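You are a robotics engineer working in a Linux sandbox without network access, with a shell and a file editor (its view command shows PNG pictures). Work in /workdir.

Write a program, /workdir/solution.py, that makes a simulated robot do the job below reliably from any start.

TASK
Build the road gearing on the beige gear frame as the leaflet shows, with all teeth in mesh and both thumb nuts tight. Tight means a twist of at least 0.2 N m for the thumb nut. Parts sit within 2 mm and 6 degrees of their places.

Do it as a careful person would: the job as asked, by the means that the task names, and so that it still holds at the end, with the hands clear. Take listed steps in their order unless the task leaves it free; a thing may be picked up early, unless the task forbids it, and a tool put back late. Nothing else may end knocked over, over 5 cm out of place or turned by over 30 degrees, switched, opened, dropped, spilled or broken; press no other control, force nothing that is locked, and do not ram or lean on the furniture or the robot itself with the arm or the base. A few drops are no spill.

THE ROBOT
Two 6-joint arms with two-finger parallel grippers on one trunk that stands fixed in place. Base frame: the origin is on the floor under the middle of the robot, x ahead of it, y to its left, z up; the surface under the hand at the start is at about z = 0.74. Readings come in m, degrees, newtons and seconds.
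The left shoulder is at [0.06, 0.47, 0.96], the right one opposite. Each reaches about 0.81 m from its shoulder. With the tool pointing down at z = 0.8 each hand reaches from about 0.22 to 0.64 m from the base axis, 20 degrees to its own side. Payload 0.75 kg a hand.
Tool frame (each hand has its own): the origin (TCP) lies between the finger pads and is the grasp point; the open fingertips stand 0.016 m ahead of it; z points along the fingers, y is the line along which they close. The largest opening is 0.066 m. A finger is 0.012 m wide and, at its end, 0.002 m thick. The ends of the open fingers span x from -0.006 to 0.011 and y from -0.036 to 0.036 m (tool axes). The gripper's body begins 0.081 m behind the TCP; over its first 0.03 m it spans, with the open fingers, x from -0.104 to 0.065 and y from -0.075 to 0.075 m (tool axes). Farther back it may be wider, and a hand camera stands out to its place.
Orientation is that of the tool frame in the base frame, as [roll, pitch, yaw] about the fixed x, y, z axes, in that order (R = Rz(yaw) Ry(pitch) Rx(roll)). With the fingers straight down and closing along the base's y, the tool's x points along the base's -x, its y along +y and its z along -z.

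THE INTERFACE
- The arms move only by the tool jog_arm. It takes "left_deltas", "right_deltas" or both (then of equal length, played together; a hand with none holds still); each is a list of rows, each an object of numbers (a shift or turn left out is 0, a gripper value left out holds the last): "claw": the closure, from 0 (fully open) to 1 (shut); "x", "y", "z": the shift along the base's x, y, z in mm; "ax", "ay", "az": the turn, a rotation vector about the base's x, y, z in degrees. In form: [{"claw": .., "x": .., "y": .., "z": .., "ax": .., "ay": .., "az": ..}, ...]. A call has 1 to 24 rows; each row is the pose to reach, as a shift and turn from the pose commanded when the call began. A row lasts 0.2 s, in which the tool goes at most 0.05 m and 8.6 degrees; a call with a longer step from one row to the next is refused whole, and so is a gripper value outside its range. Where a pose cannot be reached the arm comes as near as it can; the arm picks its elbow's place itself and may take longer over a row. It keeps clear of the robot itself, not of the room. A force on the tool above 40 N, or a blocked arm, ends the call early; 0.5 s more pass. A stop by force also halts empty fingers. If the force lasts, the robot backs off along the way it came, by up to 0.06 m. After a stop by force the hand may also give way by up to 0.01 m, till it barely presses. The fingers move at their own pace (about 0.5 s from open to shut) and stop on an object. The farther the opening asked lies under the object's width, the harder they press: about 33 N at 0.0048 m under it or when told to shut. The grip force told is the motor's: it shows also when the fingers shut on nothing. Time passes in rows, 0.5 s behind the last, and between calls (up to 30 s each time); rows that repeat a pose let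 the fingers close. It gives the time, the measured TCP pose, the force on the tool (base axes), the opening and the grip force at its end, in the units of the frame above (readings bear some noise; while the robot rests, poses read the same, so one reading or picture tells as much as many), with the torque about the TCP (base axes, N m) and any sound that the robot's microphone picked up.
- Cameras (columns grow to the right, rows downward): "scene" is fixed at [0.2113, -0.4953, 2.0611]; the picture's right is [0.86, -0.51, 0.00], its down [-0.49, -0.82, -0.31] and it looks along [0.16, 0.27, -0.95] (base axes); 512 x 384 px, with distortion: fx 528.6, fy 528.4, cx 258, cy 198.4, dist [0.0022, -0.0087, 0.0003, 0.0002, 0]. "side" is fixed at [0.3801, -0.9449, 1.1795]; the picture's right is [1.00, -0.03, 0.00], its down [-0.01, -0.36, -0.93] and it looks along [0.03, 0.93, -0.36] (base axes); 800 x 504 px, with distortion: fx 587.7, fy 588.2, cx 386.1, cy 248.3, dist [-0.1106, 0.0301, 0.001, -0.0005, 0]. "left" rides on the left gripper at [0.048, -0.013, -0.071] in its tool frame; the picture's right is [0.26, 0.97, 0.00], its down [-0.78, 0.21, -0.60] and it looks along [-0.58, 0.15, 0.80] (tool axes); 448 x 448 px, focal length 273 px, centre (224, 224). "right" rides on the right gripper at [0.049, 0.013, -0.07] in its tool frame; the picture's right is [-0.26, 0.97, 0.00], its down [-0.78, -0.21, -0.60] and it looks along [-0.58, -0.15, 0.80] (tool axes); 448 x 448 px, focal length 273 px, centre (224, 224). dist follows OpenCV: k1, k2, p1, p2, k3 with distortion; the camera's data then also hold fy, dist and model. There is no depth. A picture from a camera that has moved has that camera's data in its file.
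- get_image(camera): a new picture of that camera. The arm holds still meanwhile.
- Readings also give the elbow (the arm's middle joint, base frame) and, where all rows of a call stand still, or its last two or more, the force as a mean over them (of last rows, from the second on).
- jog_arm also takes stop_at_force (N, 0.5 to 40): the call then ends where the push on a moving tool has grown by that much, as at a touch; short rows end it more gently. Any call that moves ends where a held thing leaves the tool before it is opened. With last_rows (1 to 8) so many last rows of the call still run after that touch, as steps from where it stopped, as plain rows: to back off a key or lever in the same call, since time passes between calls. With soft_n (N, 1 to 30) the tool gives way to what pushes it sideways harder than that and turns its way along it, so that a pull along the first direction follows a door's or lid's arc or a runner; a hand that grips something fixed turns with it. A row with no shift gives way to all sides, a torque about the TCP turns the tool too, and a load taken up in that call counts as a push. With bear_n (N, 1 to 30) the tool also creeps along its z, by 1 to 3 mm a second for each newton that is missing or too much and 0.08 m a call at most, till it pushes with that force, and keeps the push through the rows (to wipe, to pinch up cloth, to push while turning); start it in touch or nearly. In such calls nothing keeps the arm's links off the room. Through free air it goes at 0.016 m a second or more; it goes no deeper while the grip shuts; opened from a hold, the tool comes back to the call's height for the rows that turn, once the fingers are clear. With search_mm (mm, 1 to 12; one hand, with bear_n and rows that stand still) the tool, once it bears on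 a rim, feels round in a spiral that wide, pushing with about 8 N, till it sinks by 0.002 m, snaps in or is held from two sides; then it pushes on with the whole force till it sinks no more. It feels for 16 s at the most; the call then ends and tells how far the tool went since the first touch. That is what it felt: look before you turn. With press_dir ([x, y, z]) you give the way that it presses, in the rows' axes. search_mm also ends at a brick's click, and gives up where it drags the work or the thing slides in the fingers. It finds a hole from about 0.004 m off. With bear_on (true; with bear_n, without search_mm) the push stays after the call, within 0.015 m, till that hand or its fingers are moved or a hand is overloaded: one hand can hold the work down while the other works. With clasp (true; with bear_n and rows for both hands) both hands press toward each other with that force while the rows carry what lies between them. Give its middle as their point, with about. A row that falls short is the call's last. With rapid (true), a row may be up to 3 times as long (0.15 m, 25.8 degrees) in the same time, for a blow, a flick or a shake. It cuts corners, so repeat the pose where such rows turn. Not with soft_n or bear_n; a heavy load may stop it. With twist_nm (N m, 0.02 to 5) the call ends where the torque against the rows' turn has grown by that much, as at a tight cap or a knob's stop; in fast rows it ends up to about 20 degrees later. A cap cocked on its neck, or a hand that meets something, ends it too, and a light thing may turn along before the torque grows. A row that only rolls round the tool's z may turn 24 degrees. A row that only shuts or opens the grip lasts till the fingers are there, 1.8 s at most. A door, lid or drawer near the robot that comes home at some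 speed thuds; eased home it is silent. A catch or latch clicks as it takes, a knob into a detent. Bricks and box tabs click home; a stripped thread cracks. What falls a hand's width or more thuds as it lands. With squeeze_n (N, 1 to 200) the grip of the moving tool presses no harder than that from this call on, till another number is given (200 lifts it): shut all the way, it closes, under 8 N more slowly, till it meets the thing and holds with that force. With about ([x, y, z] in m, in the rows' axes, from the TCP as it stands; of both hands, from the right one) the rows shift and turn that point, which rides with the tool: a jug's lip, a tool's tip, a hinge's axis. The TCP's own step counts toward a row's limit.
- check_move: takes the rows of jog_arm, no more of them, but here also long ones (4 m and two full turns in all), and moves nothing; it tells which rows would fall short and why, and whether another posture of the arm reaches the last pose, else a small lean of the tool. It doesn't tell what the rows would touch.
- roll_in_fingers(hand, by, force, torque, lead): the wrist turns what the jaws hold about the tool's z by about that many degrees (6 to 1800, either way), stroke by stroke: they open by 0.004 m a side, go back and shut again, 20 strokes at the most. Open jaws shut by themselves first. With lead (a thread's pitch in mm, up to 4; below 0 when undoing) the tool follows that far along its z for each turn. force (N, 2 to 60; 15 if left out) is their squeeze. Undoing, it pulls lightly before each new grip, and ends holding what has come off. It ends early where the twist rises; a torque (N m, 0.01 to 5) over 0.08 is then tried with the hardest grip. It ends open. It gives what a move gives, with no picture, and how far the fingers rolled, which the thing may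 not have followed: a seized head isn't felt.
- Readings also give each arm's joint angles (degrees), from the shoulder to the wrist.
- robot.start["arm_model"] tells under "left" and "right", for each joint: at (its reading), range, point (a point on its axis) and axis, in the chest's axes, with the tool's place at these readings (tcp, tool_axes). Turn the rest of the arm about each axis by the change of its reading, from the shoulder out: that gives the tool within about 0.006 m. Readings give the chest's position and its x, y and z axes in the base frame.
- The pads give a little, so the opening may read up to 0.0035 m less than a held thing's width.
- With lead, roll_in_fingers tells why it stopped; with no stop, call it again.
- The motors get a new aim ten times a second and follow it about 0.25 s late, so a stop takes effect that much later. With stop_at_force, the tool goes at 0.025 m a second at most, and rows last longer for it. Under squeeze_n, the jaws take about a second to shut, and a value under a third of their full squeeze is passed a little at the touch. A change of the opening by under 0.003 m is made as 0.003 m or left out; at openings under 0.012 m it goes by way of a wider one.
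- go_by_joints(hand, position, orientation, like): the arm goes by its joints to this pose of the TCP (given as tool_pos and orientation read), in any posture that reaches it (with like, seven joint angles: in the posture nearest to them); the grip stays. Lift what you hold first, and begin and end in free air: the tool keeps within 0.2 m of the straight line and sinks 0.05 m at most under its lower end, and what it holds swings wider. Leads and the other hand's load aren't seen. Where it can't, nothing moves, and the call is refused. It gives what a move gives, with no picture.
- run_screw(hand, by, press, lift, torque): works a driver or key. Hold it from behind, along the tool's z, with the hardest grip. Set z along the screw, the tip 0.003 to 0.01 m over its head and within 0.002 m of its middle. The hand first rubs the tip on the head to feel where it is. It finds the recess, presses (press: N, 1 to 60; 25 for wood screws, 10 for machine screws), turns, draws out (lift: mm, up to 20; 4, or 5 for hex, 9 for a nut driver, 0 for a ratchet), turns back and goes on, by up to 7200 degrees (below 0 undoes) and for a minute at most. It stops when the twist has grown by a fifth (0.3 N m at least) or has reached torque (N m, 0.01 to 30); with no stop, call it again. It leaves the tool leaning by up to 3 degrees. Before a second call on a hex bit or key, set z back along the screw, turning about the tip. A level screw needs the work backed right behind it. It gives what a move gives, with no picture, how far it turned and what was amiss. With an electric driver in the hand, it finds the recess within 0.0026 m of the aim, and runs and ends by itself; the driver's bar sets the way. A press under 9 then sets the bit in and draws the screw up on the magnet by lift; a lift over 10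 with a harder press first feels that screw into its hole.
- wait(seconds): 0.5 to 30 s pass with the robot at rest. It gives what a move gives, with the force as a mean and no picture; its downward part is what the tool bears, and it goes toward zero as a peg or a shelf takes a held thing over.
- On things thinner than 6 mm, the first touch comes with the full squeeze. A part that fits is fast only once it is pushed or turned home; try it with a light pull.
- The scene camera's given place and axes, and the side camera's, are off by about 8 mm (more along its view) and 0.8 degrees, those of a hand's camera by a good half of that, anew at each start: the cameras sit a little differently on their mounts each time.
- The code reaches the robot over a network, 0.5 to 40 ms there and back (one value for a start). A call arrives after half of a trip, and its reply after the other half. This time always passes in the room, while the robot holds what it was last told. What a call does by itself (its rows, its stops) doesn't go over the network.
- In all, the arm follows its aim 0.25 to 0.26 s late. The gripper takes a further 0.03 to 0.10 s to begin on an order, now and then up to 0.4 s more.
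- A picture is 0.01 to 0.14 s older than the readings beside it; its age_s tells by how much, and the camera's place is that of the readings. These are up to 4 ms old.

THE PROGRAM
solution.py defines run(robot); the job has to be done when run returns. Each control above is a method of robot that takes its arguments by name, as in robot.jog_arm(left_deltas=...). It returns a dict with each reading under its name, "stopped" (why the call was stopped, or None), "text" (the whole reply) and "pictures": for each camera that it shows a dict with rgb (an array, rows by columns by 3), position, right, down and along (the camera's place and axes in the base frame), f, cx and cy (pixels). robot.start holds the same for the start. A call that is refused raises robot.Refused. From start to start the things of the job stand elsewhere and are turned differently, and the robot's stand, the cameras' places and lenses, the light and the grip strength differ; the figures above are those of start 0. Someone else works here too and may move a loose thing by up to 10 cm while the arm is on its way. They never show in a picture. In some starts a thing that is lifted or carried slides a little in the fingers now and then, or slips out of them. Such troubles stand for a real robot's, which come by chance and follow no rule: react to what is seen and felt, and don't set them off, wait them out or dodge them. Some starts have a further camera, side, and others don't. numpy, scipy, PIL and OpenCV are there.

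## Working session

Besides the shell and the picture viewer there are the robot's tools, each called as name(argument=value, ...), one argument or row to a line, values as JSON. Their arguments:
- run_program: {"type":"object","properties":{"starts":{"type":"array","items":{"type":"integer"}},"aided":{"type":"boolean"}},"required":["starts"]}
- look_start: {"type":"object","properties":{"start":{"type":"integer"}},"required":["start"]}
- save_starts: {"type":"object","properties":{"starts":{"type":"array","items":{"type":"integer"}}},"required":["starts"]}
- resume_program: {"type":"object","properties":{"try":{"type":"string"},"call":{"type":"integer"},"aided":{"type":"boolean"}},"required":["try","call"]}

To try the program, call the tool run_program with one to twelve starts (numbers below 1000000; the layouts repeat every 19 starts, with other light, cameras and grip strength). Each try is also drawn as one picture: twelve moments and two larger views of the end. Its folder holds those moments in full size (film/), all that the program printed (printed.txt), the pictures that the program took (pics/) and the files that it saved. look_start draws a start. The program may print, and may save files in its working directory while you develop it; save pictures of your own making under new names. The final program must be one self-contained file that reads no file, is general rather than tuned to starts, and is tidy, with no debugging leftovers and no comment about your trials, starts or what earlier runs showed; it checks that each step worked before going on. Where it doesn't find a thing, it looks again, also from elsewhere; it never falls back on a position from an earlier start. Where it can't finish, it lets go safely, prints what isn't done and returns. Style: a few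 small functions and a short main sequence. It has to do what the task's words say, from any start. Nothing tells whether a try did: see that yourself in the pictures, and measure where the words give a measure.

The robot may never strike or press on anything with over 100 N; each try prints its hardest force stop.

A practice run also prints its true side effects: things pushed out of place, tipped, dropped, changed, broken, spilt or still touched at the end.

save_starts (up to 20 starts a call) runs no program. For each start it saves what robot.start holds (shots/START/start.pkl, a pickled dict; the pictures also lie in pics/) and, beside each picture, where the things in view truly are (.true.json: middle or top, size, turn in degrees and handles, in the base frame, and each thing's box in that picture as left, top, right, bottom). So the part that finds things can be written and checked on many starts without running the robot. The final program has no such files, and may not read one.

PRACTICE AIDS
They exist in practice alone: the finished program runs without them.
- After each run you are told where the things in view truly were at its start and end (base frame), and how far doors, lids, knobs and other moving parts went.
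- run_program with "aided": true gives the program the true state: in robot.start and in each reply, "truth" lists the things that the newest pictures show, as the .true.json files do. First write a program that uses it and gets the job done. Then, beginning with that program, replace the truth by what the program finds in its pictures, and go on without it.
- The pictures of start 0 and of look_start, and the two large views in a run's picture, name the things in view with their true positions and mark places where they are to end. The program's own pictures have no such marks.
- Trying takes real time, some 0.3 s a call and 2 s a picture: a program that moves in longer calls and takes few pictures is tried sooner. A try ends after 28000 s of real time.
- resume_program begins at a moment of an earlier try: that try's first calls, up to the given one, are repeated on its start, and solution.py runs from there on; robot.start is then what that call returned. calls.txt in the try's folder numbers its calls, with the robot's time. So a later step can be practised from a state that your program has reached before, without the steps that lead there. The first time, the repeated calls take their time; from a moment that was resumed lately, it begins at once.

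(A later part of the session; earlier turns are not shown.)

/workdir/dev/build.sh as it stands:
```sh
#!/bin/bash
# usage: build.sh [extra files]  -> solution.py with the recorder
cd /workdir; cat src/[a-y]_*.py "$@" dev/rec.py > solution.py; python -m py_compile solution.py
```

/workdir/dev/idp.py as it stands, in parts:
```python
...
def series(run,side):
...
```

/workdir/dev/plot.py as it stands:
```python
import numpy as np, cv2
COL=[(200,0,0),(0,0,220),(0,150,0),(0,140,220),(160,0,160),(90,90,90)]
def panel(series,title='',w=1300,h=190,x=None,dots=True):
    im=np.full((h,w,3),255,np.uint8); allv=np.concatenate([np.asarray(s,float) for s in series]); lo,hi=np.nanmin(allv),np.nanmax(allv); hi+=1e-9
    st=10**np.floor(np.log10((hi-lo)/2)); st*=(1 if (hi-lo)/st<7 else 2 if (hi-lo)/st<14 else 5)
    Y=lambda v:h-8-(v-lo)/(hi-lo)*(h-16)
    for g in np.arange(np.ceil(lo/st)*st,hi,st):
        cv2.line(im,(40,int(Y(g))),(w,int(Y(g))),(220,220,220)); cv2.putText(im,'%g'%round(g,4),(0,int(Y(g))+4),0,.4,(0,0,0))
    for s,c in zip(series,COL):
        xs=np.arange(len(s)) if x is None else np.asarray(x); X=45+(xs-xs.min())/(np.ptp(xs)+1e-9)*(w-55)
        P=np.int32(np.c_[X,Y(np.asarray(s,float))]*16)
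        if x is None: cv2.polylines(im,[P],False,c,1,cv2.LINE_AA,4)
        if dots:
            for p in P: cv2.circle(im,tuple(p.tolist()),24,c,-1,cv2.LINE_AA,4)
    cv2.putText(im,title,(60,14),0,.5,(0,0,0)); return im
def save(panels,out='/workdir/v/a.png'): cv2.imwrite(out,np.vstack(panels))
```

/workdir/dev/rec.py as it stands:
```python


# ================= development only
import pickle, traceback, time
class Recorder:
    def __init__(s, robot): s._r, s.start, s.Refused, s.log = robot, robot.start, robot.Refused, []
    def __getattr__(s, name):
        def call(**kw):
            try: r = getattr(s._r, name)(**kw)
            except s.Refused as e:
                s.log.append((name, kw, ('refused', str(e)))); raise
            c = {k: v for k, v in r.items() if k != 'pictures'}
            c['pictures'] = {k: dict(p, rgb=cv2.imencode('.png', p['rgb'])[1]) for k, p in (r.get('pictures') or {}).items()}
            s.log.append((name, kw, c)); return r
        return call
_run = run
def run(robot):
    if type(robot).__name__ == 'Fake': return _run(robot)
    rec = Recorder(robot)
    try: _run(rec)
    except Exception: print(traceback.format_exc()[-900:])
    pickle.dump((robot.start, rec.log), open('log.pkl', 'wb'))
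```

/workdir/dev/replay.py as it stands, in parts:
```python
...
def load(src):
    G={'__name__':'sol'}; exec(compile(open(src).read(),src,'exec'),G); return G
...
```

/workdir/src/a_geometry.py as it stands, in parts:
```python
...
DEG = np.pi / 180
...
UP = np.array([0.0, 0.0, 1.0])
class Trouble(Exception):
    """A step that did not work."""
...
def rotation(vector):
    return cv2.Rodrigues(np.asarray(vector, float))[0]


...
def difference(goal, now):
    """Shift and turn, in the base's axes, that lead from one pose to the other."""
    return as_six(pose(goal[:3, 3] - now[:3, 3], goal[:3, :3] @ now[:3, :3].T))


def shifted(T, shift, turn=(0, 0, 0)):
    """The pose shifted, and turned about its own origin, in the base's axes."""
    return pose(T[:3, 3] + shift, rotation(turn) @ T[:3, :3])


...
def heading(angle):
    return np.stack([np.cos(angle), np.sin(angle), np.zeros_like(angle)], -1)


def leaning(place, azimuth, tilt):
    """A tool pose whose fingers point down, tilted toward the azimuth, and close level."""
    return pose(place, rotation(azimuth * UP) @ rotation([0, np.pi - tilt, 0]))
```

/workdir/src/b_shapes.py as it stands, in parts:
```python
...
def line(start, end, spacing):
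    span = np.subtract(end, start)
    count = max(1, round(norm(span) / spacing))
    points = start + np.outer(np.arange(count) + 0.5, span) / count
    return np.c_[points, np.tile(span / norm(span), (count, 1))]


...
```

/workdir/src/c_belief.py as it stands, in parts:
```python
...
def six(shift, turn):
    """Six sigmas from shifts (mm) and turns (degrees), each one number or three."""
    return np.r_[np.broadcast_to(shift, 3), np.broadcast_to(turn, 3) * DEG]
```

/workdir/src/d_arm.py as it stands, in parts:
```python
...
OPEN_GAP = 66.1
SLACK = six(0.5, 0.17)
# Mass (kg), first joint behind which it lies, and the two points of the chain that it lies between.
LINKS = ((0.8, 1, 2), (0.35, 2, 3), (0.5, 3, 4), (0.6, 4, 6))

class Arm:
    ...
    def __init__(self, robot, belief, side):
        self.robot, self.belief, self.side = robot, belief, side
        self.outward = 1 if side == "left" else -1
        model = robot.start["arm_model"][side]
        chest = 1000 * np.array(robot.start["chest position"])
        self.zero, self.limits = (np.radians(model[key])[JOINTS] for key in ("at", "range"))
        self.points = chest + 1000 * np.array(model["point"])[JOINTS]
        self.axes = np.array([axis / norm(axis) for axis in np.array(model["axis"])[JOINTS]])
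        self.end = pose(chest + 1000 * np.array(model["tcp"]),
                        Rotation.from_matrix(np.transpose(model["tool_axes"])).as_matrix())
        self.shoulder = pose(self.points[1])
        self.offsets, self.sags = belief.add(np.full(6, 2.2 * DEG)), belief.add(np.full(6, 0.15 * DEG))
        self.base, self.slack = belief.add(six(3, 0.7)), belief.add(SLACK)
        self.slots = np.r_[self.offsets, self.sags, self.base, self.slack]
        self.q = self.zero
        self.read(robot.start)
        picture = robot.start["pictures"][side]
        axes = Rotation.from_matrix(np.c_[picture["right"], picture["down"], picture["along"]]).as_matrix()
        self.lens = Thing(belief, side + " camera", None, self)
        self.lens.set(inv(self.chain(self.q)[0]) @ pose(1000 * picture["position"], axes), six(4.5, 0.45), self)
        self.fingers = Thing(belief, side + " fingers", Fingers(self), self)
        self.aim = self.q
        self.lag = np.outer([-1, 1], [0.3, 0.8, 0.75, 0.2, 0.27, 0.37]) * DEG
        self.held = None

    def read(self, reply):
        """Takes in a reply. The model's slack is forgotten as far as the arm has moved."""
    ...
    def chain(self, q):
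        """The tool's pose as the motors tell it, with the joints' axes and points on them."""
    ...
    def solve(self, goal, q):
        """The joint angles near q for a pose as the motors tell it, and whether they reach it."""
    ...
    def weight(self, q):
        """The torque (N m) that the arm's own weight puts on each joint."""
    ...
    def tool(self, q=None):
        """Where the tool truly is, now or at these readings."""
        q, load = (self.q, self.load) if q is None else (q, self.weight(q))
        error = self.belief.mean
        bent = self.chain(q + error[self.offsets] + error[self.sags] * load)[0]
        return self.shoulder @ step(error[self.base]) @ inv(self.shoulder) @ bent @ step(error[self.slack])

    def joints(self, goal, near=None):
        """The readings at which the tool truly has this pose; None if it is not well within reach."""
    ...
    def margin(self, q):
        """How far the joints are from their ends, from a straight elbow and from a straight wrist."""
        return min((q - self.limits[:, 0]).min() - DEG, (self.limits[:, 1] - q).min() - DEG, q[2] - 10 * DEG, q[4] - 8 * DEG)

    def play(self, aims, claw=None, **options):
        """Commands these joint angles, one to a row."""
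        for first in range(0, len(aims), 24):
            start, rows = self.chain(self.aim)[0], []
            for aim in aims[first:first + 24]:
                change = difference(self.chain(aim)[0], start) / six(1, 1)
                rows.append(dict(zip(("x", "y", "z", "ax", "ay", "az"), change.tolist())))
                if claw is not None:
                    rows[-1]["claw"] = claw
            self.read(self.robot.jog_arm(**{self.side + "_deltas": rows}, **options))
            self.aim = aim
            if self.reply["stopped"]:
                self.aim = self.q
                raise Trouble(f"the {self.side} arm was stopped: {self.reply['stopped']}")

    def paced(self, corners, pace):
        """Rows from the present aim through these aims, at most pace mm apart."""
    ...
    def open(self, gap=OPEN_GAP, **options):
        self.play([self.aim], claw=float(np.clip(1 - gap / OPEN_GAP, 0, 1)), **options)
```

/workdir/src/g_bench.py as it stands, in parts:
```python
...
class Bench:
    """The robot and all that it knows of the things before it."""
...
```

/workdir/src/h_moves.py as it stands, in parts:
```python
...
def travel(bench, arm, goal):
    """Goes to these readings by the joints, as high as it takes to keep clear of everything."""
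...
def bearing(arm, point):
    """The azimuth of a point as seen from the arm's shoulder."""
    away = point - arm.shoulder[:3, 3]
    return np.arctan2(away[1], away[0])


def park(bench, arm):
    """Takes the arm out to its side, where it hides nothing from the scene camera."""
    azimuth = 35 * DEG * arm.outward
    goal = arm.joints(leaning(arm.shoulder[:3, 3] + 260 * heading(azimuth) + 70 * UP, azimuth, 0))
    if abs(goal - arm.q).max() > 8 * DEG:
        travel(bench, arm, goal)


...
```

View /workdir/v/a.png

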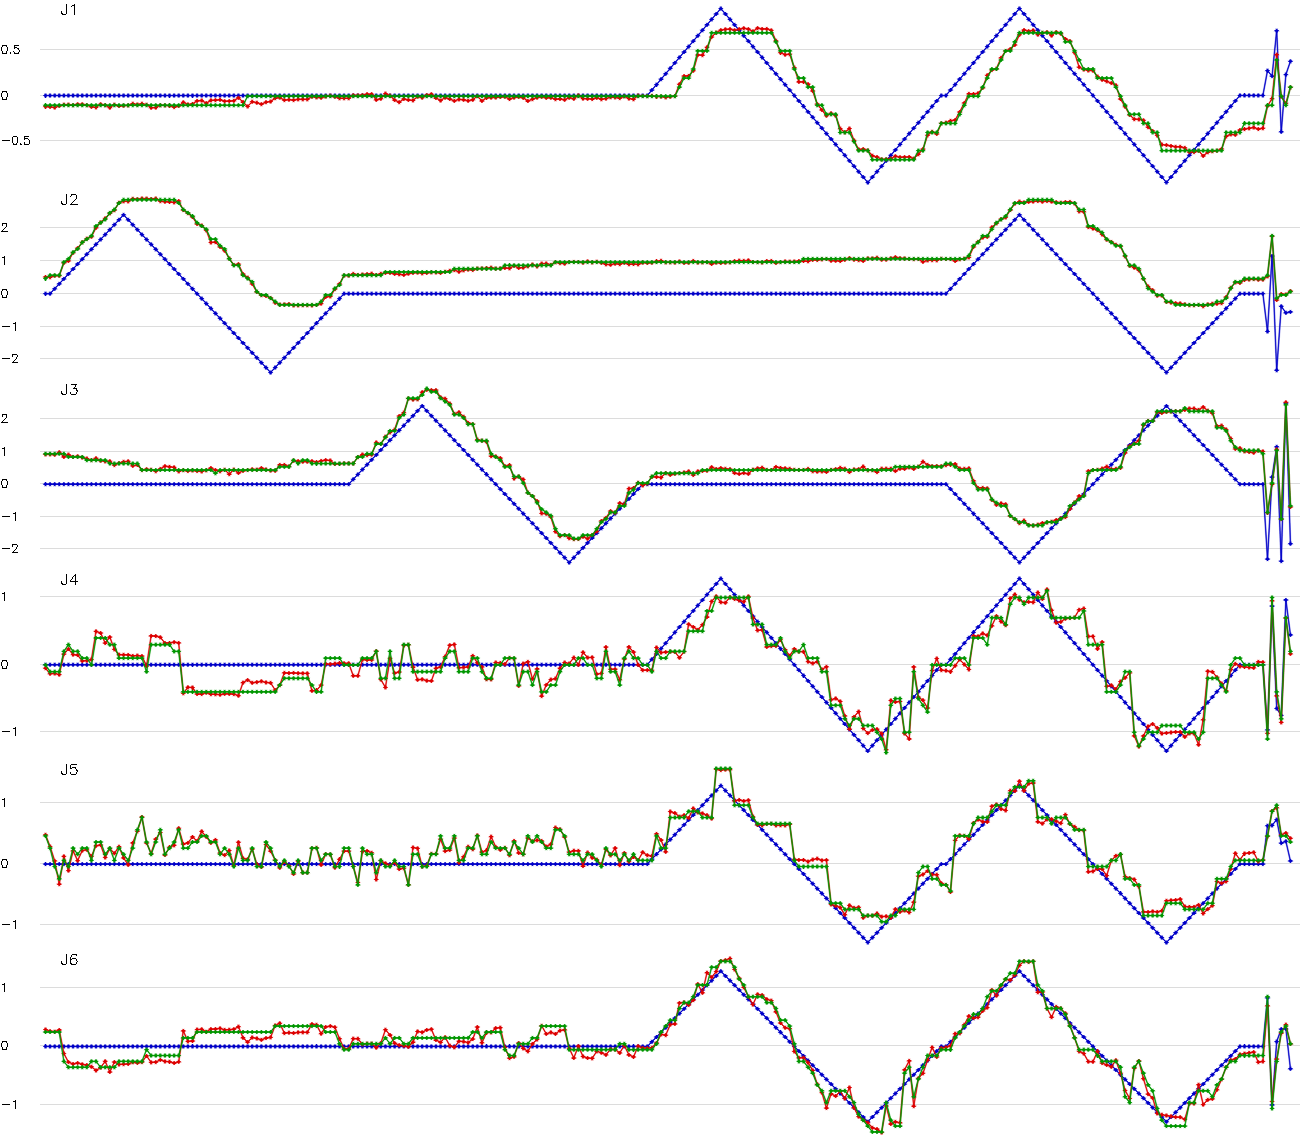

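```bash
cd /workdir; cat > dev/x4.py <<'EOF'


np.set_printoptions(precision=2, suppress=True, linewidth=200)
def sync(arm, q):
    T = arm.chain(q)[0]
    r = arm.robot.go_by_joints(hand=arm.side, position=(T[:3, 3] / 1000).tolist(), orientation=Rotation.from_matrix(T[:3, :3]).as_euler('xyz', degrees=True).tolist(),
        like=np.degrees(np.insert(q, 2, 0)).tolist())
    arm.read(r); arm.aim = q
def run(robot):
    bench = Bench(robot)
    arm = bench.arms[1]
    park(bench, bench.arms[0])
    p = np.array([520., -100, 900]); q0 = arm.joints(leaning(p, bearing(arm, p), 30 * DEG))
    sync(arm, q0)
    def test(tag, rows, n=24, **kw):
        Q, P = [], []; t0 = arm.reply['clock']
        for i in range(n):
            s = 1 - 2 * (i % 2)
            arm.read(robot.jog_arm(right_deltas=[{k: v * s for k, v in r.items()} for r in rows], **kw)); Q.append(arm.q / DEG); P.append(arm.chain(arm.q)[0][:3, 3])
        Q, P = np.array(Q), np.array(P)
        print(f'{tag:10s}', np.hypot(Q[2::2].std(0), Q[3::2].std(0)) / 1.41, np.hypot(P[2::2].std(0), P[3::2].std(0)) / 1.41, 'step', (P[2::2] - P[3::2]).mean(0), '%.2fs' % ((arm.reply['clock'] - t0) / n))
    test('zero', [dict(z=0)])
    for d in (0.01, 0.1, 0.3, 1, 3): test('z%g' % d, [dict(z=d)])
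    test('y1', [dict(y=1)])
    test('az.2', [dict(az=0.2)])
    test('z3 x6', [dict(z=0.5 * k) for k in range(1, 7)])
    test('z3 hold', [dict(z=3)] * 5)
    test('z30', [dict(z=30)])
    test('z30 x10', [dict(z=3 * k) for k in range(1, 11)])
    test('z3 saf', [dict(z=3)], stop_at_force=30)
EOF
dev/build.sh dev/x4.py
```

```text
(no output)
```

run_program(
  starts=[0],
  aided=true,
)

```text
start 0: the program ran to its end; ended at 320 s after 315 calls; force stops 0; side effects: none; picture: runs/011_start0/film.png
truly, at the start (base frame, m): crank pinion middle [0.449, -0.031, 0.759], turned -155.0 degrees; idler gear middle [0.514, 0.079, 0.759], turned -172.0 degrees; double gear middle [0.394, 0.151, 0.759], turned 166.0 degrees; shaft spacer middle [0.5, -0.332, 0.747], turned 101.0 degrees; final wheel middle [0.401, -0.364, 0.752], turned -38.0 degrees; bridge bar middle [0.364, -0.158, 0.762], turned -82.0 degrees; thumb nut middle [0.644, -0.405, 0.747], turned -86.0 degrees; thumb nut middle [0.455, -0.244, 0.747], turned 88.0 degrees; bar rest middle [0.364, -0.158, 0.749], turned -82.0 degrees
truly, at the end (base frame, m): crank pinion middle [0.449, -0.031, 0.759], turned -155.0 degrees; idler gear middle [0.514, 0.079, 0.759], turned -172.0 degrees; double gear middle [0.394, 0.151, 0.759], turned 166.0 degrees; shaft spacer middle [0.5, -0.332, 0.747], turned 101.0 degrees; final wheel middle [0.401, -0.364, 0.752], turned -38.0 degrees; bridge bar middle [0.364, -0.158, 0.762], turned -82.0 degrees; thumb nut middle [0.644, -0.405, 0.747], turned -86.0 degrees; thumb nut middle [0.455, -0.244, 0.747], turned 88.0 degrees; bar rest middle [0.364, -0.158, 0.749], turned -82.0 degrees; leaflet middle [0.81, -0.035, 0.873],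 turned -78.0 degrees
zero       [0.02 0.05 0.09 0.03 0.05 0.05] [0.17 0.41 0.11] step [-0.05 -0.08 -0.01] 0.72s
z0.01      [0.01 0.03 0.05 0.04 0.07 0.04] [0.03 0.11 0.14] step [-0.   -0.03  0.05] 0.72s
z0.1       [0.01 0.01 0.04 0.   0.04 0.01] [0.09 0.03 0.22] step [0.02 0.01 0.05] 0.72s
z0.3       [0.01 0.02 0.03 0.04 0.02 0.08] [0.05 0.09 0.08] step [ 0.01 -0.01 -0.01] 0.72s
z1         [0.01 0.01 0.03 0.01 0.06 0.01] [0.09 0.12 0.12] step [ 0.   -0.02 -0.01] 0.72s
z3         [0.01 0.01 0.04 0.   0.06 0.01] [0.14 0.13 0.21] step [-0.29 -0.23 -0.26] 0.73s
y1         [0.01 0.01 0.04 0.01 0.07 0.01] [0.1  0.11 0.13] step [-0.01 -0.02  0.  ] 0.72s
az.2       [0.01 0.   0.03 0.09 0.03 0.08] [0.02 0.1  0.11] step [-0.01  0.02  0.03] 0.72s
z3 x6      [0.02 0.02 0.03 0.02 0.08 0.05] [0.21 0.19 0.19] step [-0.49 -0.35 -0.36] 1.72s
z3 hold    [0.01 0.02 0.05 0.01 0.09 0.02] [0.16 0.19 0.11] step [-0.35 -0.28 -0.23] 1.52s
z30        [0.01 0.1  0.21 0.2  0.18 0.3 ] [0.61 0.45 0.39] step [-3.52 -2.91  7.35] 0.72s
z30 x10    [0.02 0.08 0.12 0.06 0.1  0.05] [0.24 0.25 0.5 ] step [-3.36 -2.95  8.29] 2.52s
z3 saf     [0.01 0.02 0.08 0.01 0.07 0.02] [0.34 0.24 0.58] step [-0.39 -0.35 -0.25] 0.72s
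```

```bash
cd /workdir; python - <<'EOF'
s=open('dev/x4.py').read()
s=s[:s.index("    def test")]+'''    T0 = arm.chain(q0)[0]
    def cart(d): arm.play([arm.solve(shifted(T0, d), arm.aim)[0]])
    for t in np.r_[np.arange(0, 25), np.arange(25, -1, -1)]: cart(-1.5 * t * UP)
    for t in np.r_[np.arange(0, 25), np.arange(25, -1, -1)]: cart(0.6 * t * heading(q0[0]))
    for t in np.r_[np.arange(0, 25), np.arange(25, -1, -1)]: cart(0.5 * t * heading(q0[0] + 1.57))
    for t in np.r_[np.arange(0, 25), np.arange(25, -1, -1)]: arm.play([q0 + np.eye(6)[1] * t * -0.03 * DEG])
    for t in np.r_[np.arange(0, 12), np.arange(12, -1, -1), np.arange(0, 12), np.arange(12, -1, -1)]: arm.play([q0 + np.eye(6)[1] * t * -0.12 * DEG])
'''
open('dev/x5.py','w').write(s)
EOF
dev/build.sh dev/x5.py
```

```text
(no output)
```

run_program(
  starts=[0],
  aided=true,
)

```text
start 0: the program ran to its end; ended at 192 s after 257 calls; force stops 0; side effects: none; picture: runs/012_start0/film.png
truly, at the start (base frame, m): crank pinion middle [0.449, -0.031, 0.759], turned -155.0 degrees; idler gear middle [0.514, 0.079, 0.759], turned -172.0 degrees; double gear middle [0.394, 0.151, 0.759], turned 166.0 degrees; shaft spacer middle [0.5, -0.332, 0.747], turned 101.0 degrees; final wheel middle [0.401, -0.364, 0.752], turned -38.0 degrees; bridge bar middle [0.364, -0.158, 0.762], turned -82.0 degrees; thumb nut middle [0.644, -0.405, 0.747], turned -86.0 degrees; thumb nut middle [0.455, -0.244, 0.747], turned 88.0 degrees; bar rest middle [0.364, -0.158, 0.749], turned -82.0 degrees
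truly, at the end (base frame, m): crank pinion middle [0.449, -0.031, 0.759], turned -155.0 degrees; idler gear middle [0.514, 0.079, 0.759], turned -172.0 degrees; double gear middle [0.394, 0.151, 0.759], turned 166.0 degrees; shaft spacer middle [0.5, -0.332, 0.747], turned 101.0 degrees; final wheel middle [0.401, -0.364, 0.752], turned -38.0 degrees; bridge bar middle [0.364, -0.158, 0.762], turned -82.0 degrees; thumb nut middle [0.644, -0.405, 0.747], turned -86.0 degrees; thumb nut middle [0.455, -0.244, 0.747], turned 88.0 degrees; bar rest middle [0.364, -0.158, 0.749], turned -82.0 degrees; leaflet middle [0.81, -0.035, 0.873], turned -78.0 degrees
```

```bash
cd /workdir; cat > dev/idq.py <<'EOF'
import sys; sys.path.insert(0,'/workdir/dev')
from idp import *
from plot import *
arm,G,S=series(sys.argv[1],'right'); S=S[int(sys.argv[2]):int(sys.argv[3])]
A=np.degrees([s['aim'] for s in S]); Q=np.degrees([s['q'] for s in S]); J=np.array([s['ja'] for s in S]); tau=np.array([s['tau'] for s in S])
kp=np.array([43,265,227,10.4,37,10.4])
save([panel([A[:,j]-A[0,j],Q[:,j]-A[0,j],-np.degrees(tau[:,j]/kp[j])][:int(sys.argv[4])],'J%d'%(j+1)) for j in range(6)])
EOF
python dev/idq.py 012 2 400 2
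```

```text
(no output)
```

View /workdir/v/a.png

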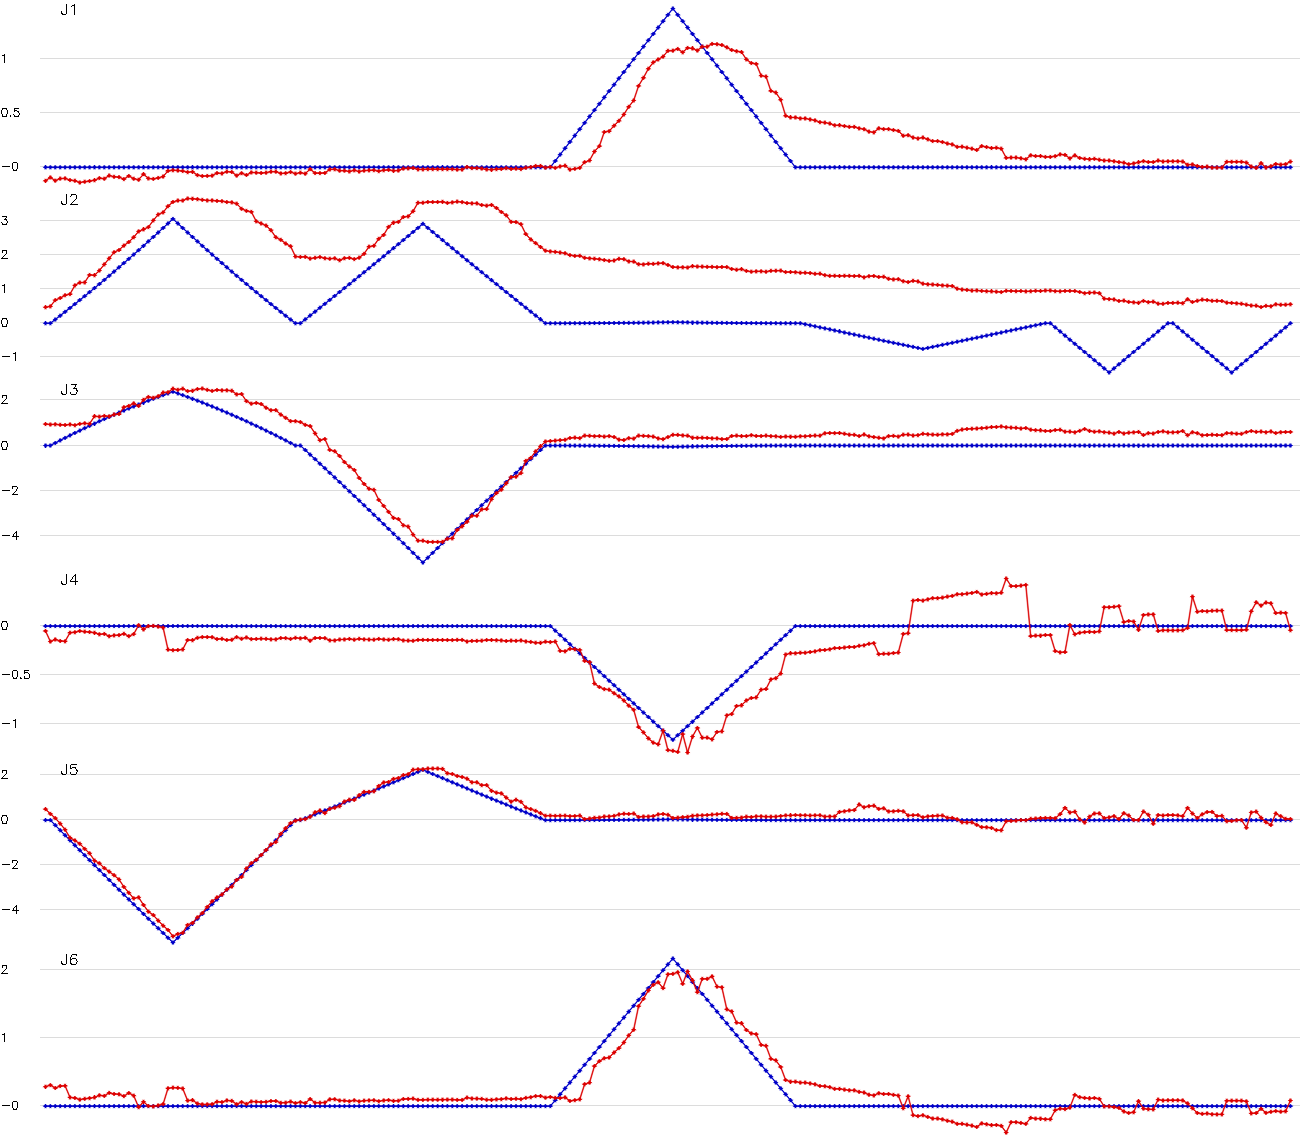

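```bash
cd /workdir; python - <<'EOF'
s=open('dev/x4.py').read()
s=s[:s.index("    def test")]+'''    for key, d, n in (('az', .05, 60), ('ay', .05, 50), ('ax', .05, 50), ('az', -.25, 25), ('ay', -.25, 25), ('ax', -.25, 25)):
        for i in range(n): robot.jog_arm(right_deltas=[{key: d}])
'''
open('dev/x5.py','w').write(s)
EOF
dev/build.sh dev/x5.py
```

```text
(no output)
```

run_program(
  starts=[0],
  aided=true,
)

```text
start 0: the program ran to its end; ended at 178 s after 238 calls; force stops 0; side effects: none; picture: runs/013_start0/film.png
truly, at the start (base frame, m): crank pinion middle [0.449, -0.031, 0.759], turned -155.0 degrees; idler gear middle [0.514, 0.079, 0.759], turned -172.0 degrees; double gear middle [0.394, 0.151, 0.759], turned 166.0 degrees; shaft spacer middle [0.5, -0.332, 0.747], turned 101.0 degrees; final wheel middle [0.401, -0.364, 0.752], turned -38.0 degrees; bridge bar middle [0.364, -0.158, 0.762], turned -82.0 degrees; thumb nut middle [0.644, -0.405, 0.747], turned -86.0 degrees; thumb nut middle [0.455, -0.244, 0.747], turned 88.0 degrees; bar rest middle [0.364, -0.158, 0.749], turned -82.0 degrees
truly, at the end (base frame, m): crank pinion middle [0.449, -0.031, 0.759], turned -155.0 degrees; idler gear middle [0.514, 0.079, 0.759], turned -172.0 degrees; double gear middle [0.394, 0.151, 0.759], turned 166.0 degrees; shaft spacer middle [0.5, -0.332, 0.747], turned 101.0 degrees; final wheel middle [0.401, -0.364, 0.752], turned -38.0 degrees; bridge bar middle [0.364, -0.158, 0.762], turned -82.0 degrees; thumb nut middle [0.644, -0.405, 0.747], turned -86.0 degrees; thumb nut middle [0.455, -0.244, 0.747], turned 88.0 degrees; bar rest middle [0.364, -0.158, 0.749], turned -82.0 degrees; leaflet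 middle [0.81, -0.035, 0.873], turned -78.0 degrees
```

```bash
cd /workdir; python dev/idq.py 013 2 400 2
```

```text
(no output)
```

View /workdir/v/a.png

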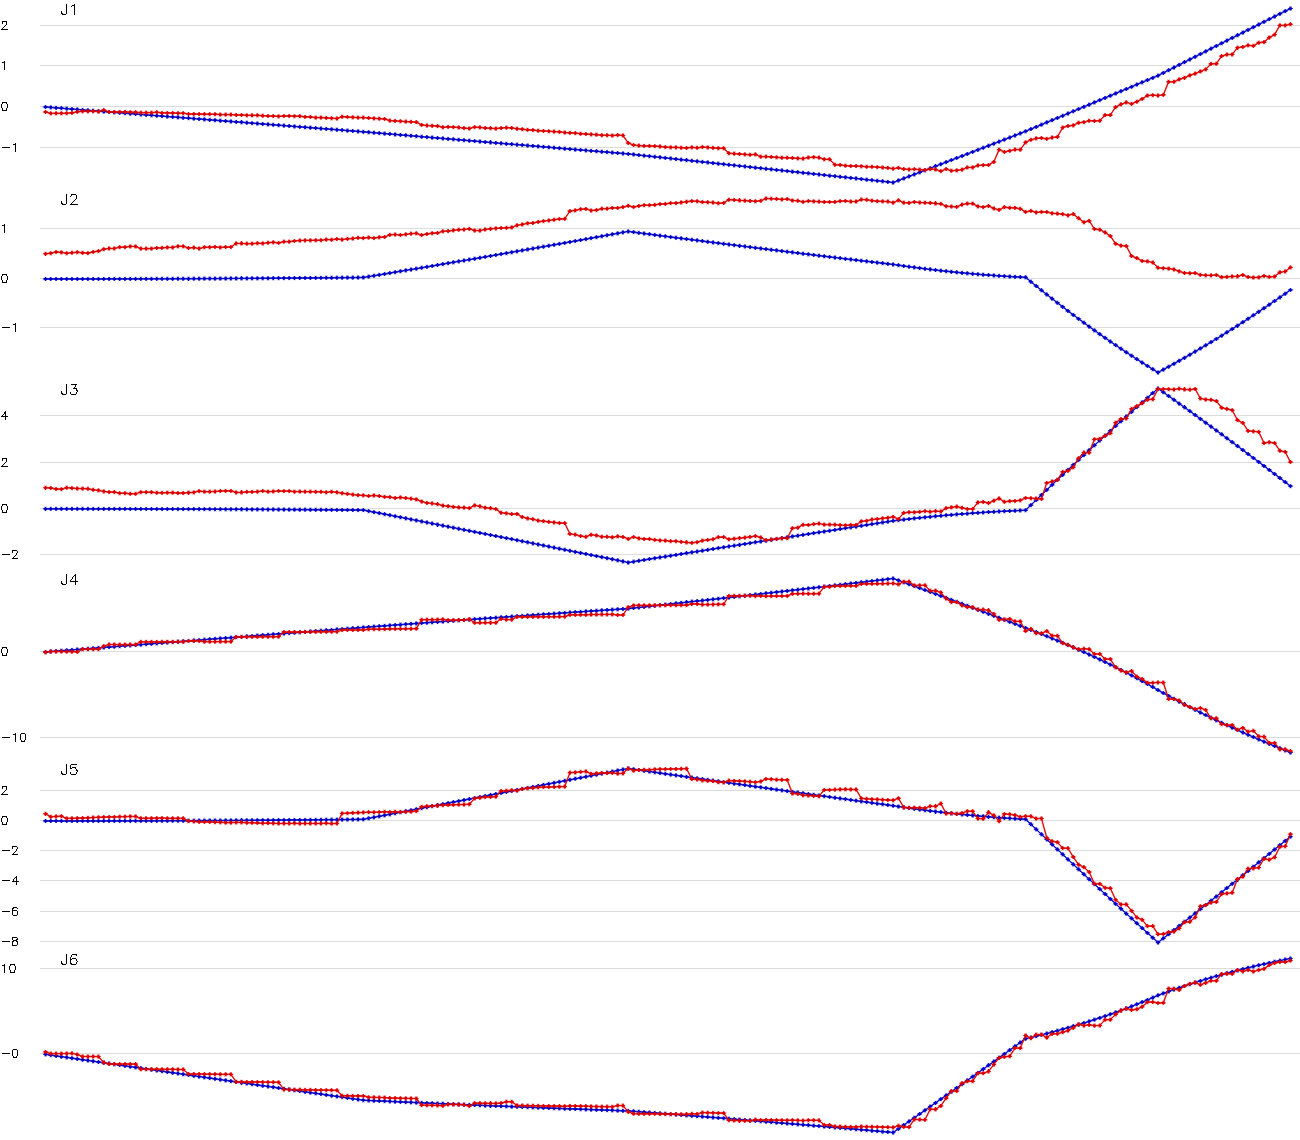

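```bash
cd /workdir; cat > dev/idr.py <<'EOF'
import sys; sys.path.insert(0,'/workdir/dev')
from idp import *
from scipy.spatial.transform import Rotation as R
D=[]
for run in ('010','012','013'):
    arm,G,S=series(run,'right'); D.append(S[2:])
def sim(S,f):
    q=S[0]['q'].copy(); out=[]; b=np.radians([.4,.8,.55,.3,.3,.35]); c=np.radians([0,1.2,.45,0,.15,0])
    for s in S:
        T=s['cmd'].copy(); T[:3,:3]=f(T[:3,:3]); a=arm.solve(T,s['aim'])[0]+c
        q=np.clip(q,a-b,a+b); out.append(q-s['q']); q=s['q']
    return np.degrees(np.array(out))
def rq(st): return lambda M:R.from_quat(np.round(R.from_matrix(M).as_quat()/st)*st).as_matrix()
def re(st): return lambda M:R.from_euler('xyz',np.round(R.from_matrix(M).as_euler('xyz',degrees=True)/st)*st,degrees=True).as_matrix()
def rv(st): return lambda M:R.from_rotvec(np.round(R.from_matrix(M).as_rotvec()/st)*st).as_matrix()
def rm(st): return lambda M:R.from_matrix(np.round(M/st)*st).as_matrix()
for n,f in [('id',lambda M:M),('q.01',rq(.01)),('q.005',rq(.005)),('e1',re(1)),('e.5',re(.5)),('e.573',re(.573)),('v.01',rv(.01)),('m.01',rm(.01))]:
    print(n,[sim(S,f).std(0).round(2).tolist() for S in D])
S=D[2]
for k in range(1,60):
    d=np.degrees(G['difference'](S[k]['T'],S[k-1]['T'])[3:])
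    if abs(d).max()>.15: print(k,d,np.degrees(G['difference'](S[k]['T'],S[k]['cmd'])[3:]))
EOF
python dev/idr.py
```

```text
id [[0.04, 0.07, 0.12, 0.18, 0.18, 0.15], [0.02, 0.07, 0.08, 0.07, 0.14, 0.07], [0.04, 0.03, 0.09, 0.21, 0.16, 0.21]]
q.01 [[0.05, 0.1, 0.19, 0.51, 0.39, 0.49], [0.07, 0.05, 0.14, 0.41, 0.33, 0.3], [0.08, 0.05, 0.17, 0.52, 0.43, 0.52]]
q.005 [[0.05, 0.08, 0.14, 0.26, 0.2, 0.21], [0.02, 0.08, 0.09, 0.14, 0.16, 0.11], [0.05, 0.04, 0.13, 0.31, 0.27, 0.35]]
e1 [[0.05, 0.09, 0.18, 0.38, 0.3, 0.42], [0.03, 0.07, 0.09, 0.09, 0.24, 0.11], [0.07, 0.05, 0.17, 0.4, 0.3, 0.51]]
e.5 [[0.04, 0.08, 0.13, 0.24, 0.2, 0.22], [0.03, 0.07, 0.08, 0.09, 0.14, 0.11], [0.05, 0.03, 0.13, 0.27, 0.21, 0.29]]
e.573 [[0.04, 0.08, 0.15, 0.23, 0.22, 0.25], [0.03, 0.05, 0.12, 0.11, 0.14, 0.15], [0.05, 0.04, 0.13, 0.3, 0.27, 0.34]]
v.01 [[0.05, 0.08, 0.14, 0.23, 0.22, 0.2], [0.03, 0.05, 0.12, 0.12, 0.18, 0.11], [0.04, 0.04, 0.13, 0.23, 0.26, 0.27]]
m.01 [[0.04, 0.08, 0.13, 0.19, 0.18, 0.16], [0.02, 0.07, 0.09, 0.09, 0.15, 0.09], [0.05, 0.03, 0.11, 0.3, 0.18, 0.33]]
1 [ 0.12 -0.16  0.1 ] [-0.99  1.38 -0.31]
6 [-0.07 -0.05  0.15] [-1.    1.25 -0.4 ]
11 [ 0.  -0.   0.5] [-0.88  1.35 -0.06]
18 [ 0.06 -0.08  0.4 ] [-0.76  1.32  0.04]
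27 [-0.01 -0.27  0.4 ] [-0.77  1.05 -0.  ]
36 [0.07 0.06 0.55] [-0.78  1.04  0.15]
45 [0.07 0.06 0.55] [-0.72  1.09  0.24]
56 [-0.46  0.39  0.55] [-1.2   1.48  0.24]
```

```bash
cd /workdir; ls -ld --time-style=full-iso runs/01*; ls -l --time-style=full-iso runs/013_start0 runs/009_start0 | grep -v total; head -5 runs/009_start0/calls.txt | cut -c1-200; wc -l runs/009_start0/calls.txt; ls runs/009_start0/pics | wc -l
```

```text
drwxr-xr-x 4 agent agent 4096 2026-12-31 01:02:45.132807384 +0000 runs/010_start0
drwxr-xr-x 4 agent agent 4096 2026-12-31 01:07:12.336818655 +0000 runs/011_start0
drwxr-xr-x 4 agent agent 4096 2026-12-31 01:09:34.300824642 +0000 runs/012_start0
drwxr-xr-x 4 agent agent 4096 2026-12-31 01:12:22.964831756 +0000 runs/013_start0
runs/009_start0:
-rw-r--r-- 1 agent agent     1535 1970-01-01 00:00:00.000000000 +0000 calls.txt
drwxr-xr-x 2 agent agent     4096 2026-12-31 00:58:38.476796981 +0000 film
-rw-r--r-- 1 agent agent  1325158 1970-01-01 00:00:00.000000000 +0000 film.png
-rw-r--r-- 1 agent agent 13430702 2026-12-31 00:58:30.584796648 +0000 log.pkl
drwxr-xr-x 2 agent agent     4096 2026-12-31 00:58:30.301172068 +0000 pics
-rw-r--r-- 1 agent agent     3942 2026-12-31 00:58:30.580796648 +0000 printed.txt
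-rw-r--r-- 1 agent agent    47318 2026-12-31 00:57:17.247230576 +0000 solution.py
-rw-r--r-- 1 agent agent 21385290 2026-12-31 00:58:52.468797571 +0000 views.pkl

runs/013_start0:
-rw-r--r-- 1 agent agent    4522 1970-01-01 00:00:00.000000000 +0000 calls.txt
drwxr-xr-x 2 agent agent    4096 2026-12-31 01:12:22.892831753 +0000 film
-rw-r--r-- 1 agent agent 1233613 1970-01-01 00:00:00.000000000 +0000 film.png
-rw-r--r-- 1 agent agent 3801584 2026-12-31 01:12:17.128831510 +0000 log.pkl
drwxr-xr-x 2 agent agent    4096 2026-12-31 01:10:40.757264210 +0000 pics
-rw-r--r-- 1 agent agent       0 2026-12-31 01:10:40.715812731 +0000 printed.txt
-rw-r--r-- 1 agent agent   45198 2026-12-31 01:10:40.370650234 +0000 solution.py
1 5.4 s jog_arm
2 6.5 s jog_arm
3 9.8 s jog_arm
4 9.8 s get_image
5 17.3 s jog_arm
82 runs/009_start0/calls.txt
80
```

```bash
cd /workdir; python - <<'EOF'
s=open('dev/x4.py').read()
s=s[:s.index("def run")]+'''def run(robot):
    bench = Bench(robot)
    rng = np.random.default_rng(1); data = []
    for arm in bench.arms: park(bench, arm)
    for arm in bench.arms:
        sync(arm, arm.aim); n = 0
        while n < 24:
            p = np.array([rng.uniform(280, 520), arm.outward * rng.uniform(-50, 450), rng.uniform(860, 900)])
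            q = arm.joints(leaning(p, bearing(arm, p) + rng.uniform(-.6, .6), rng.uniform(0, 35) * DEG))
            if q is None or arm.margin(q) < 5 * DEG: continue
            n += 1; sg = rng.choice([-1, 1], 6)
            for s in (sg, -sg):
                arm.play(arm.paced([q - s * 3.5 * DEG], 40) + list(np.linspace(q - s * 3.5 * DEG, q, 5 if n % 2 else 11)[1:]))
                data.append((arm.side, n % 2, s, q, arm.q, arm.load))
        park(bench, arm)
    pickle.dump(data, open('id.pkl', 'wb'))
'''
open('dev/x5.py','w').write(s)
EOF
dev/build.sh dev/x5.py
```

```text
(no output)
```

run_program(
  starts=[0,5],
  aided=true,
)

```text
start 0: the program ran to its end; ended at 290 s after 104 calls; force stops 0; side effects: none; picture: runs/014_start0/film.png
truly, at the start (base frame, m): crank pinion middle [0.449, -0.031, 0.759], turned -155.0 degrees; idler gear middle [0.514, 0.079, 0.759], turned -172.0 degrees; double gear middle [0.394, 0.151, 0.759], turned 166.0 degrees; shaft spacer middle [0.5, -0.332, 0.747], turned 101.0 degrees; final wheel middle [0.401, -0.364, 0.752], turned -38.0 degrees; bridge bar middle [0.364, -0.158, 0.762], turned -82.0 degrees; thumb nut middle [0.644, -0.405, 0.747], turned -86.0 degrees; thumb nut middle [0.455, -0.244, 0.747], turned 88.0 degrees; bar rest middle [0.364, -0.158, 0.749], turned -82.0 degrees
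truly, at the end (base frame, m): crank pinion middle [0.449, -0.031, 0.759], turned -155.0 degrees; idler gear middle [0.514, 0.079, 0.759], turned -172.0 degrees; double gear middle [0.394, 0.151, 0.759], turned 166.0 degrees; shaft spacer middle [0.5, -0.332, 0.747], turned 101.0 degrees; final wheel middle [0.401, -0.364, 0.752], turned -38.0 degrees; bridge bar middle [0.364, -0.158, 0.762], turned -82.0 degrees; thumb nut middle [0.644, -0.405, 0.747], turned -86.0 degrees; thumb nut middle [0.455, -0.244, 0.747], turned 88.0 degrees

start 5: the program ran to its end; ended at 289 s after 103 calls; force stops 0; side effects: none; picture: runs/014_start5/film.png
truly, at the start (base frame, m): crank pinion middle [0.418, -0.114, 0.759], turned 102.0 degrees; idler gear middle [0.359, 0.071, 0.759], turned -149.0 degrees; double gear middle [0.397, 0.189, 0.759], turned 143.0 degrees; shaft spacer middle [0.466, -0.308, 0.747], turned 0.0 degrees; final wheel middle [0.34, -0.351, 0.752], turned -21.0 degrees; bridge bar middle [0.305, -0.16, 0.762], turned -82.0 degrees; thumb nut middle [0.437, -0.002, 0.747], turned 6.0 degrees; thumb nut middle [0.459, -0.35, 0.747], turned 85.0 degrees; bar rest middle [0.305, -0.16, 0.749], turned -82.0 degrees
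truly, at the end (base frame, m): crank pinion middle [0.418, -0.114, 0.759], turned 102.0 degrees; idler gear middle [0.359, 0.071, 0.759], turned -149.0 degrees; double gear middle [0.397, 0.189, 0.759], turned 143.0 degrees; shaft spacer middle [0.466, -0.308, 0.747], turned 0.0 degrees; final wheel middle [0.34, -0.351, 0.752], turned -21.0 degrees; bridge bar middle [0.305, -0.16, 0.762], turned -82.0 degrees; thumb nut middle [0.437, -0.002, 0.747], turned 6.0 degrees; thumb nut middle [0.459, -0.35, 0.747], turned 85.0 degrees
```

```bash
cd /workdir; cat > dev/ids.py <<'EOF'
import pickle,numpy as np,glob
np.set_printoptions(precision=2,suppress=True,linewidth=200)
for f in sorted(glob.glob('runs/014*/id.pkl')):
    D=pickle.load(open(f,'rb'))
    for side in ('left','right'):
        d=[x for x in D if x[0]==side]; s=np.array([x[2] for x in d]); lag=np.degrees([x[3]-x[4] for x in d]); L=np.array([x[5] for x in d]); fast=np.array([x[1] for x in d])
        print(f,side,'load',L.mean(0),L.std(0))
        for j in range(6):
            A=np.c_[np.ones(len(d)),L[:,j]-L[:,j].mean()*0,s[:,j],s[:,j]*(abs(L[:,j])-abs(L[:,j]).mean()),s[:,j]*fast]
            c=np.linalg.lstsq(A.T@A+1e-3*np.eye(5),A.T@lag[:,j],rcond=None)[0]; print('  J',j+1,c,'res %.2f'%(A@c-lag[:,j]).std())
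EOF
python dev/ids.py
```

```text
runs/014_start0/id.pkl left load [ 0.    4.86  2.85 -0.02  0.14  0.  ] [0.   1.54 0.22 0.06 0.08 0.  ]
  J 1 [0.01 0.   0.3  0.   0.  ] res 0.09
  J 2 [-0.04 -0.17  0.61  0.09 -0.03] res 0.09
  J 3 [-0.04 -0.16  0.46  0.03  0.05] res 0.14
  J 4 [ 0.   -0.71  0.14 -0.63  0.11] res 0.19
  J 5 [-0.12  0.18  0.06 -0.22  0.14] res 0.18
  J 6 [ 0.01  0.06  0.18 -0.13  0.06] res 0.25
runs/014_start0/id.pkl right load [ 0.    5.77  2.96 -0.01  0.11  0.  ] [0.   1.81 0.29 0.07 0.08 0.  ]
  J 1 [-0.04  0.    0.35  0.   -0.02] res 0.12
  J 2 [ 0.02 -0.18  0.66  0.07 -0.03] res 0.12
  J 3 [-0.26 -0.1   0.49  0.   -0.07] res 0.17
  J 4 [ 0.06 -1.04  0.15 -1.34 -0.09] res 0.24
  J 5 [-0.01 -0.62  0.18  0.31 -0.1 ] res 0.18
  J 6 [-0.07 -0.03  0.24  0.03  0.14] res 0.25
runs/014_start5/id.pkl left load [ 0.    4.86  2.85 -0.02  0.14 -0.  ] [0.   1.54 0.22 0.06 0.08 0.  ]
  J 1 [-0.03  0.    0.32  0.    0.07] res 0.18
  J 2 [-0.   -0.18  0.58  0.07  0.01] res 0.17
  J 3 [-0.61  0.05  0.5  -0.47 -0.04] res 0.25
  J 4 [ 0.04 -0.68  0.07 -2.15  0.05] res 0.30
  J 5 [-0.06  0.04  0.21 -0.35 -0.14] res 0.22
  J 6 [-0.04  0.    0.2  -0.04  0.01] res 0.41
runs/014_start5/id.pkl right load [ 0.    5.78  2.96 -0.02  0.11  0.  ] [0.   1.81 0.29 0.07 0.08 0.  ]
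  J 1 [-0.    0.    0.26  0.   -0.06] res 0.12
  J 2 [ 0.02 -0.18  0.71  0.08 -0.04] res 0.21
  J 3 [-0.28 -0.06  0.39 -0.18  0.07] res 0.38
  J 4 [ 0.   -2.23  0.18  0.36 -0.08] res 0.24
  J 5 [-0.13 -0.1   0.05  0.38  0.13] res 0.25
  J 6 [ 0.01  0.01  0.3  -0.14 -0.04] res 0.27
```

```bash
cd /workdir; python - <<'EOF'
s=open('src/d_arm.py').read()
a=s.index("    def play(self")
s=s[:a]+'''    def jog(self, commands, claw=None, **options):
        """Commands these poses, as the motors tell them, one to a row."""
        for first in range(0, len(commands), 24):
            rows = []
            for command in commands[first:first + 24]:
                change = np.round(difference(command, self.command) / six(1, 1), 4)
                rows.append(dict(zip(("x", "y", "z", "ax", "ay", "az"), change.tolist())))
                if claw is not None:
                    rows[-1]["claw"] = claw
            self.read(self.robot.jog_arm(**{self.side + "_deltas": rows}, **options))
            self.command = command
            if self.reply["stopped"]:
                self.command = self.chain(self.q)[0]
                raise Trouble(f"the {self.side} arm was stopped: {self.reply['stopped']}")

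    def lead(self, q, way):
        """How far each joint's aim must lead it, against weight and friction, to turn it this way."""
        load = self.weight(q)
        return (np.clip(way / (0.2 * DEG), -1, 1) * (FRICTION + 0.075 * abs(load)) - 0.175 * load) * DEG

    def follow(self, path, pace=35, **options):
        """Moves through these readings, by at most pace mm to a row."""
        commands = []
        for start, end in zip([self.q, *path], path):
            first, last = (q + self.lead(q, end - start) for q in (start, end))
            between = [self.chain(q)[0] for q in np.linspace(first, last, 6)]
            steps = np.array([difference(a, b) for a, b in zip(between, between[1:])])
            length = 5 * max(norm(steps[:, :3], axis=1).max(), 300 * norm(steps[:, 3:], axis=1).max())
            commands += [self.chain(q)[0] for q in np.linspace(first, last, int(length / pace) + 2)[bool(commands):]]
        self.jog(commands, **options)

    def move(self, goal, pace=20, **options):
        """Takes the tool to this pose along a straight line."""
        start = self.tool()
        change = difference(goal, start)
        path = [self.q]
        for share in np.linspace(0, 1, int(norm(change[:3]) / 25 + norm(change[3:]) / 0.2) + 2)[1:]:
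            path.append(self.joints(shifted(start, share * change[:3], share * change[3:]), path[-1]))
            if path[-1] is None:
                raise Trouble(f"the {self.side} arm cannot reach there")
        self.follow(path[1:], pace, **options)

    def glide(self, shifts, pace=8, **options):
        """Shifts the command through these offsets without a turn, since turns make the wrist jitter."""
        commands = []
        for start, end in zip([np.zeros(3), *shifts], shifts):
            commands += [shifted(self.command, at) for at in np.linspace(start, end, int(norm(end - start) / pace) + 2)[1:]]
        self.jog(commands, **options)

    def sync(self):
        """Gives the present command anew as an absolute one."""
        aim = self.solve(self.command, self.q)[0]
        self.read(self.robot.go_by_joints(
            hand=self.side, position=(self.command[:3, 3] / 1000).tolist(), like=np.degrees(np.insert(aim, 2, 0)).tolist(),
            orientation=Rotation.from_matrix(self.command[:3, :3]).as_euler("xyz", degrees=True).tolist()))

    def open(self, gap=OPEN_GAP, **options):
        self.jog([self.command], claw=float(np.clip(1 - gap / OPEN_GAP, 0, 1)), **options)
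'''
s=s.replace('''        self.aim = self.q
        self.lag = np.outer([-1, 1], [0.3, 0.8, 0.75, 0.2, 0.27, 0.37]) * DEG
        self.held = None''','''        self.command, self.held = self.chain(self.q)[0], None''')
s=s.replace('''SLACK = six(0.5, 0.17)
''','''SLACK = six(0.5, 0.17)
FRICTION = np.array([0.3, 0.24, 0.26, 0.15, 0.15, 0.25])
''')
open('src/d_arm.py','w').write(s)
EOF
cat > dev/x6.py <<'EOF'


np.set_printoptions(precision=1, suppress=True, linewidth=200)
def run(robot):
    bench = Bench(robot)
    for arm in bench.arms: park(bench, arm)
    arm = bench.arms[1]; arm.sync(); out = []
    for p, sw, tilt in (((520, -100, 900), 0, 30), ((450, -200, 890), 20, 10), ((560, -20, 900), -10, 38), ((380, -330, 850), 0, 0), ((500, -150, 890), 40, 25)):
        p = np.array(p, float); goal = leaning(p, bearing(arm, p) + sw * DEG, tilt * DEG)
        travel(bench, arm, arm.joints(shifted(goal, 30 * UP))); arm.move(goal)
        E = [difference(goal, arm.tool())]
        az = bearing(arm, p)
        for i in range(5):
            fix = E[-1][:3]
            arm.glide([fix + 34 * UP + 9 * heading(az) + 10 * heading(az + 1.57), fix + 34 * UP, fix], 9)
            E.append(difference(goal, arm.tool()))
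        z = 0
        for dz in (3, 3, 6, 12):
            z += dz; arm.glide([-dz * UP], 3); E.append(difference(shifted(goal, -z * UP), arm.tool()))
        E = np.array(E); R = rotation(-az * UP); E[:, :3] = E[:, :3] @ R.T
        print(' '.join('%.1f,%.1f,%.1f' % tuple(e[:3]) + (' |' if k == 5 else ' ') for k, e in enumerate(E)), E[5, 3:] / DEG)
EOF
dev/build.sh dev/x6.py
```

```text
(no output)
```

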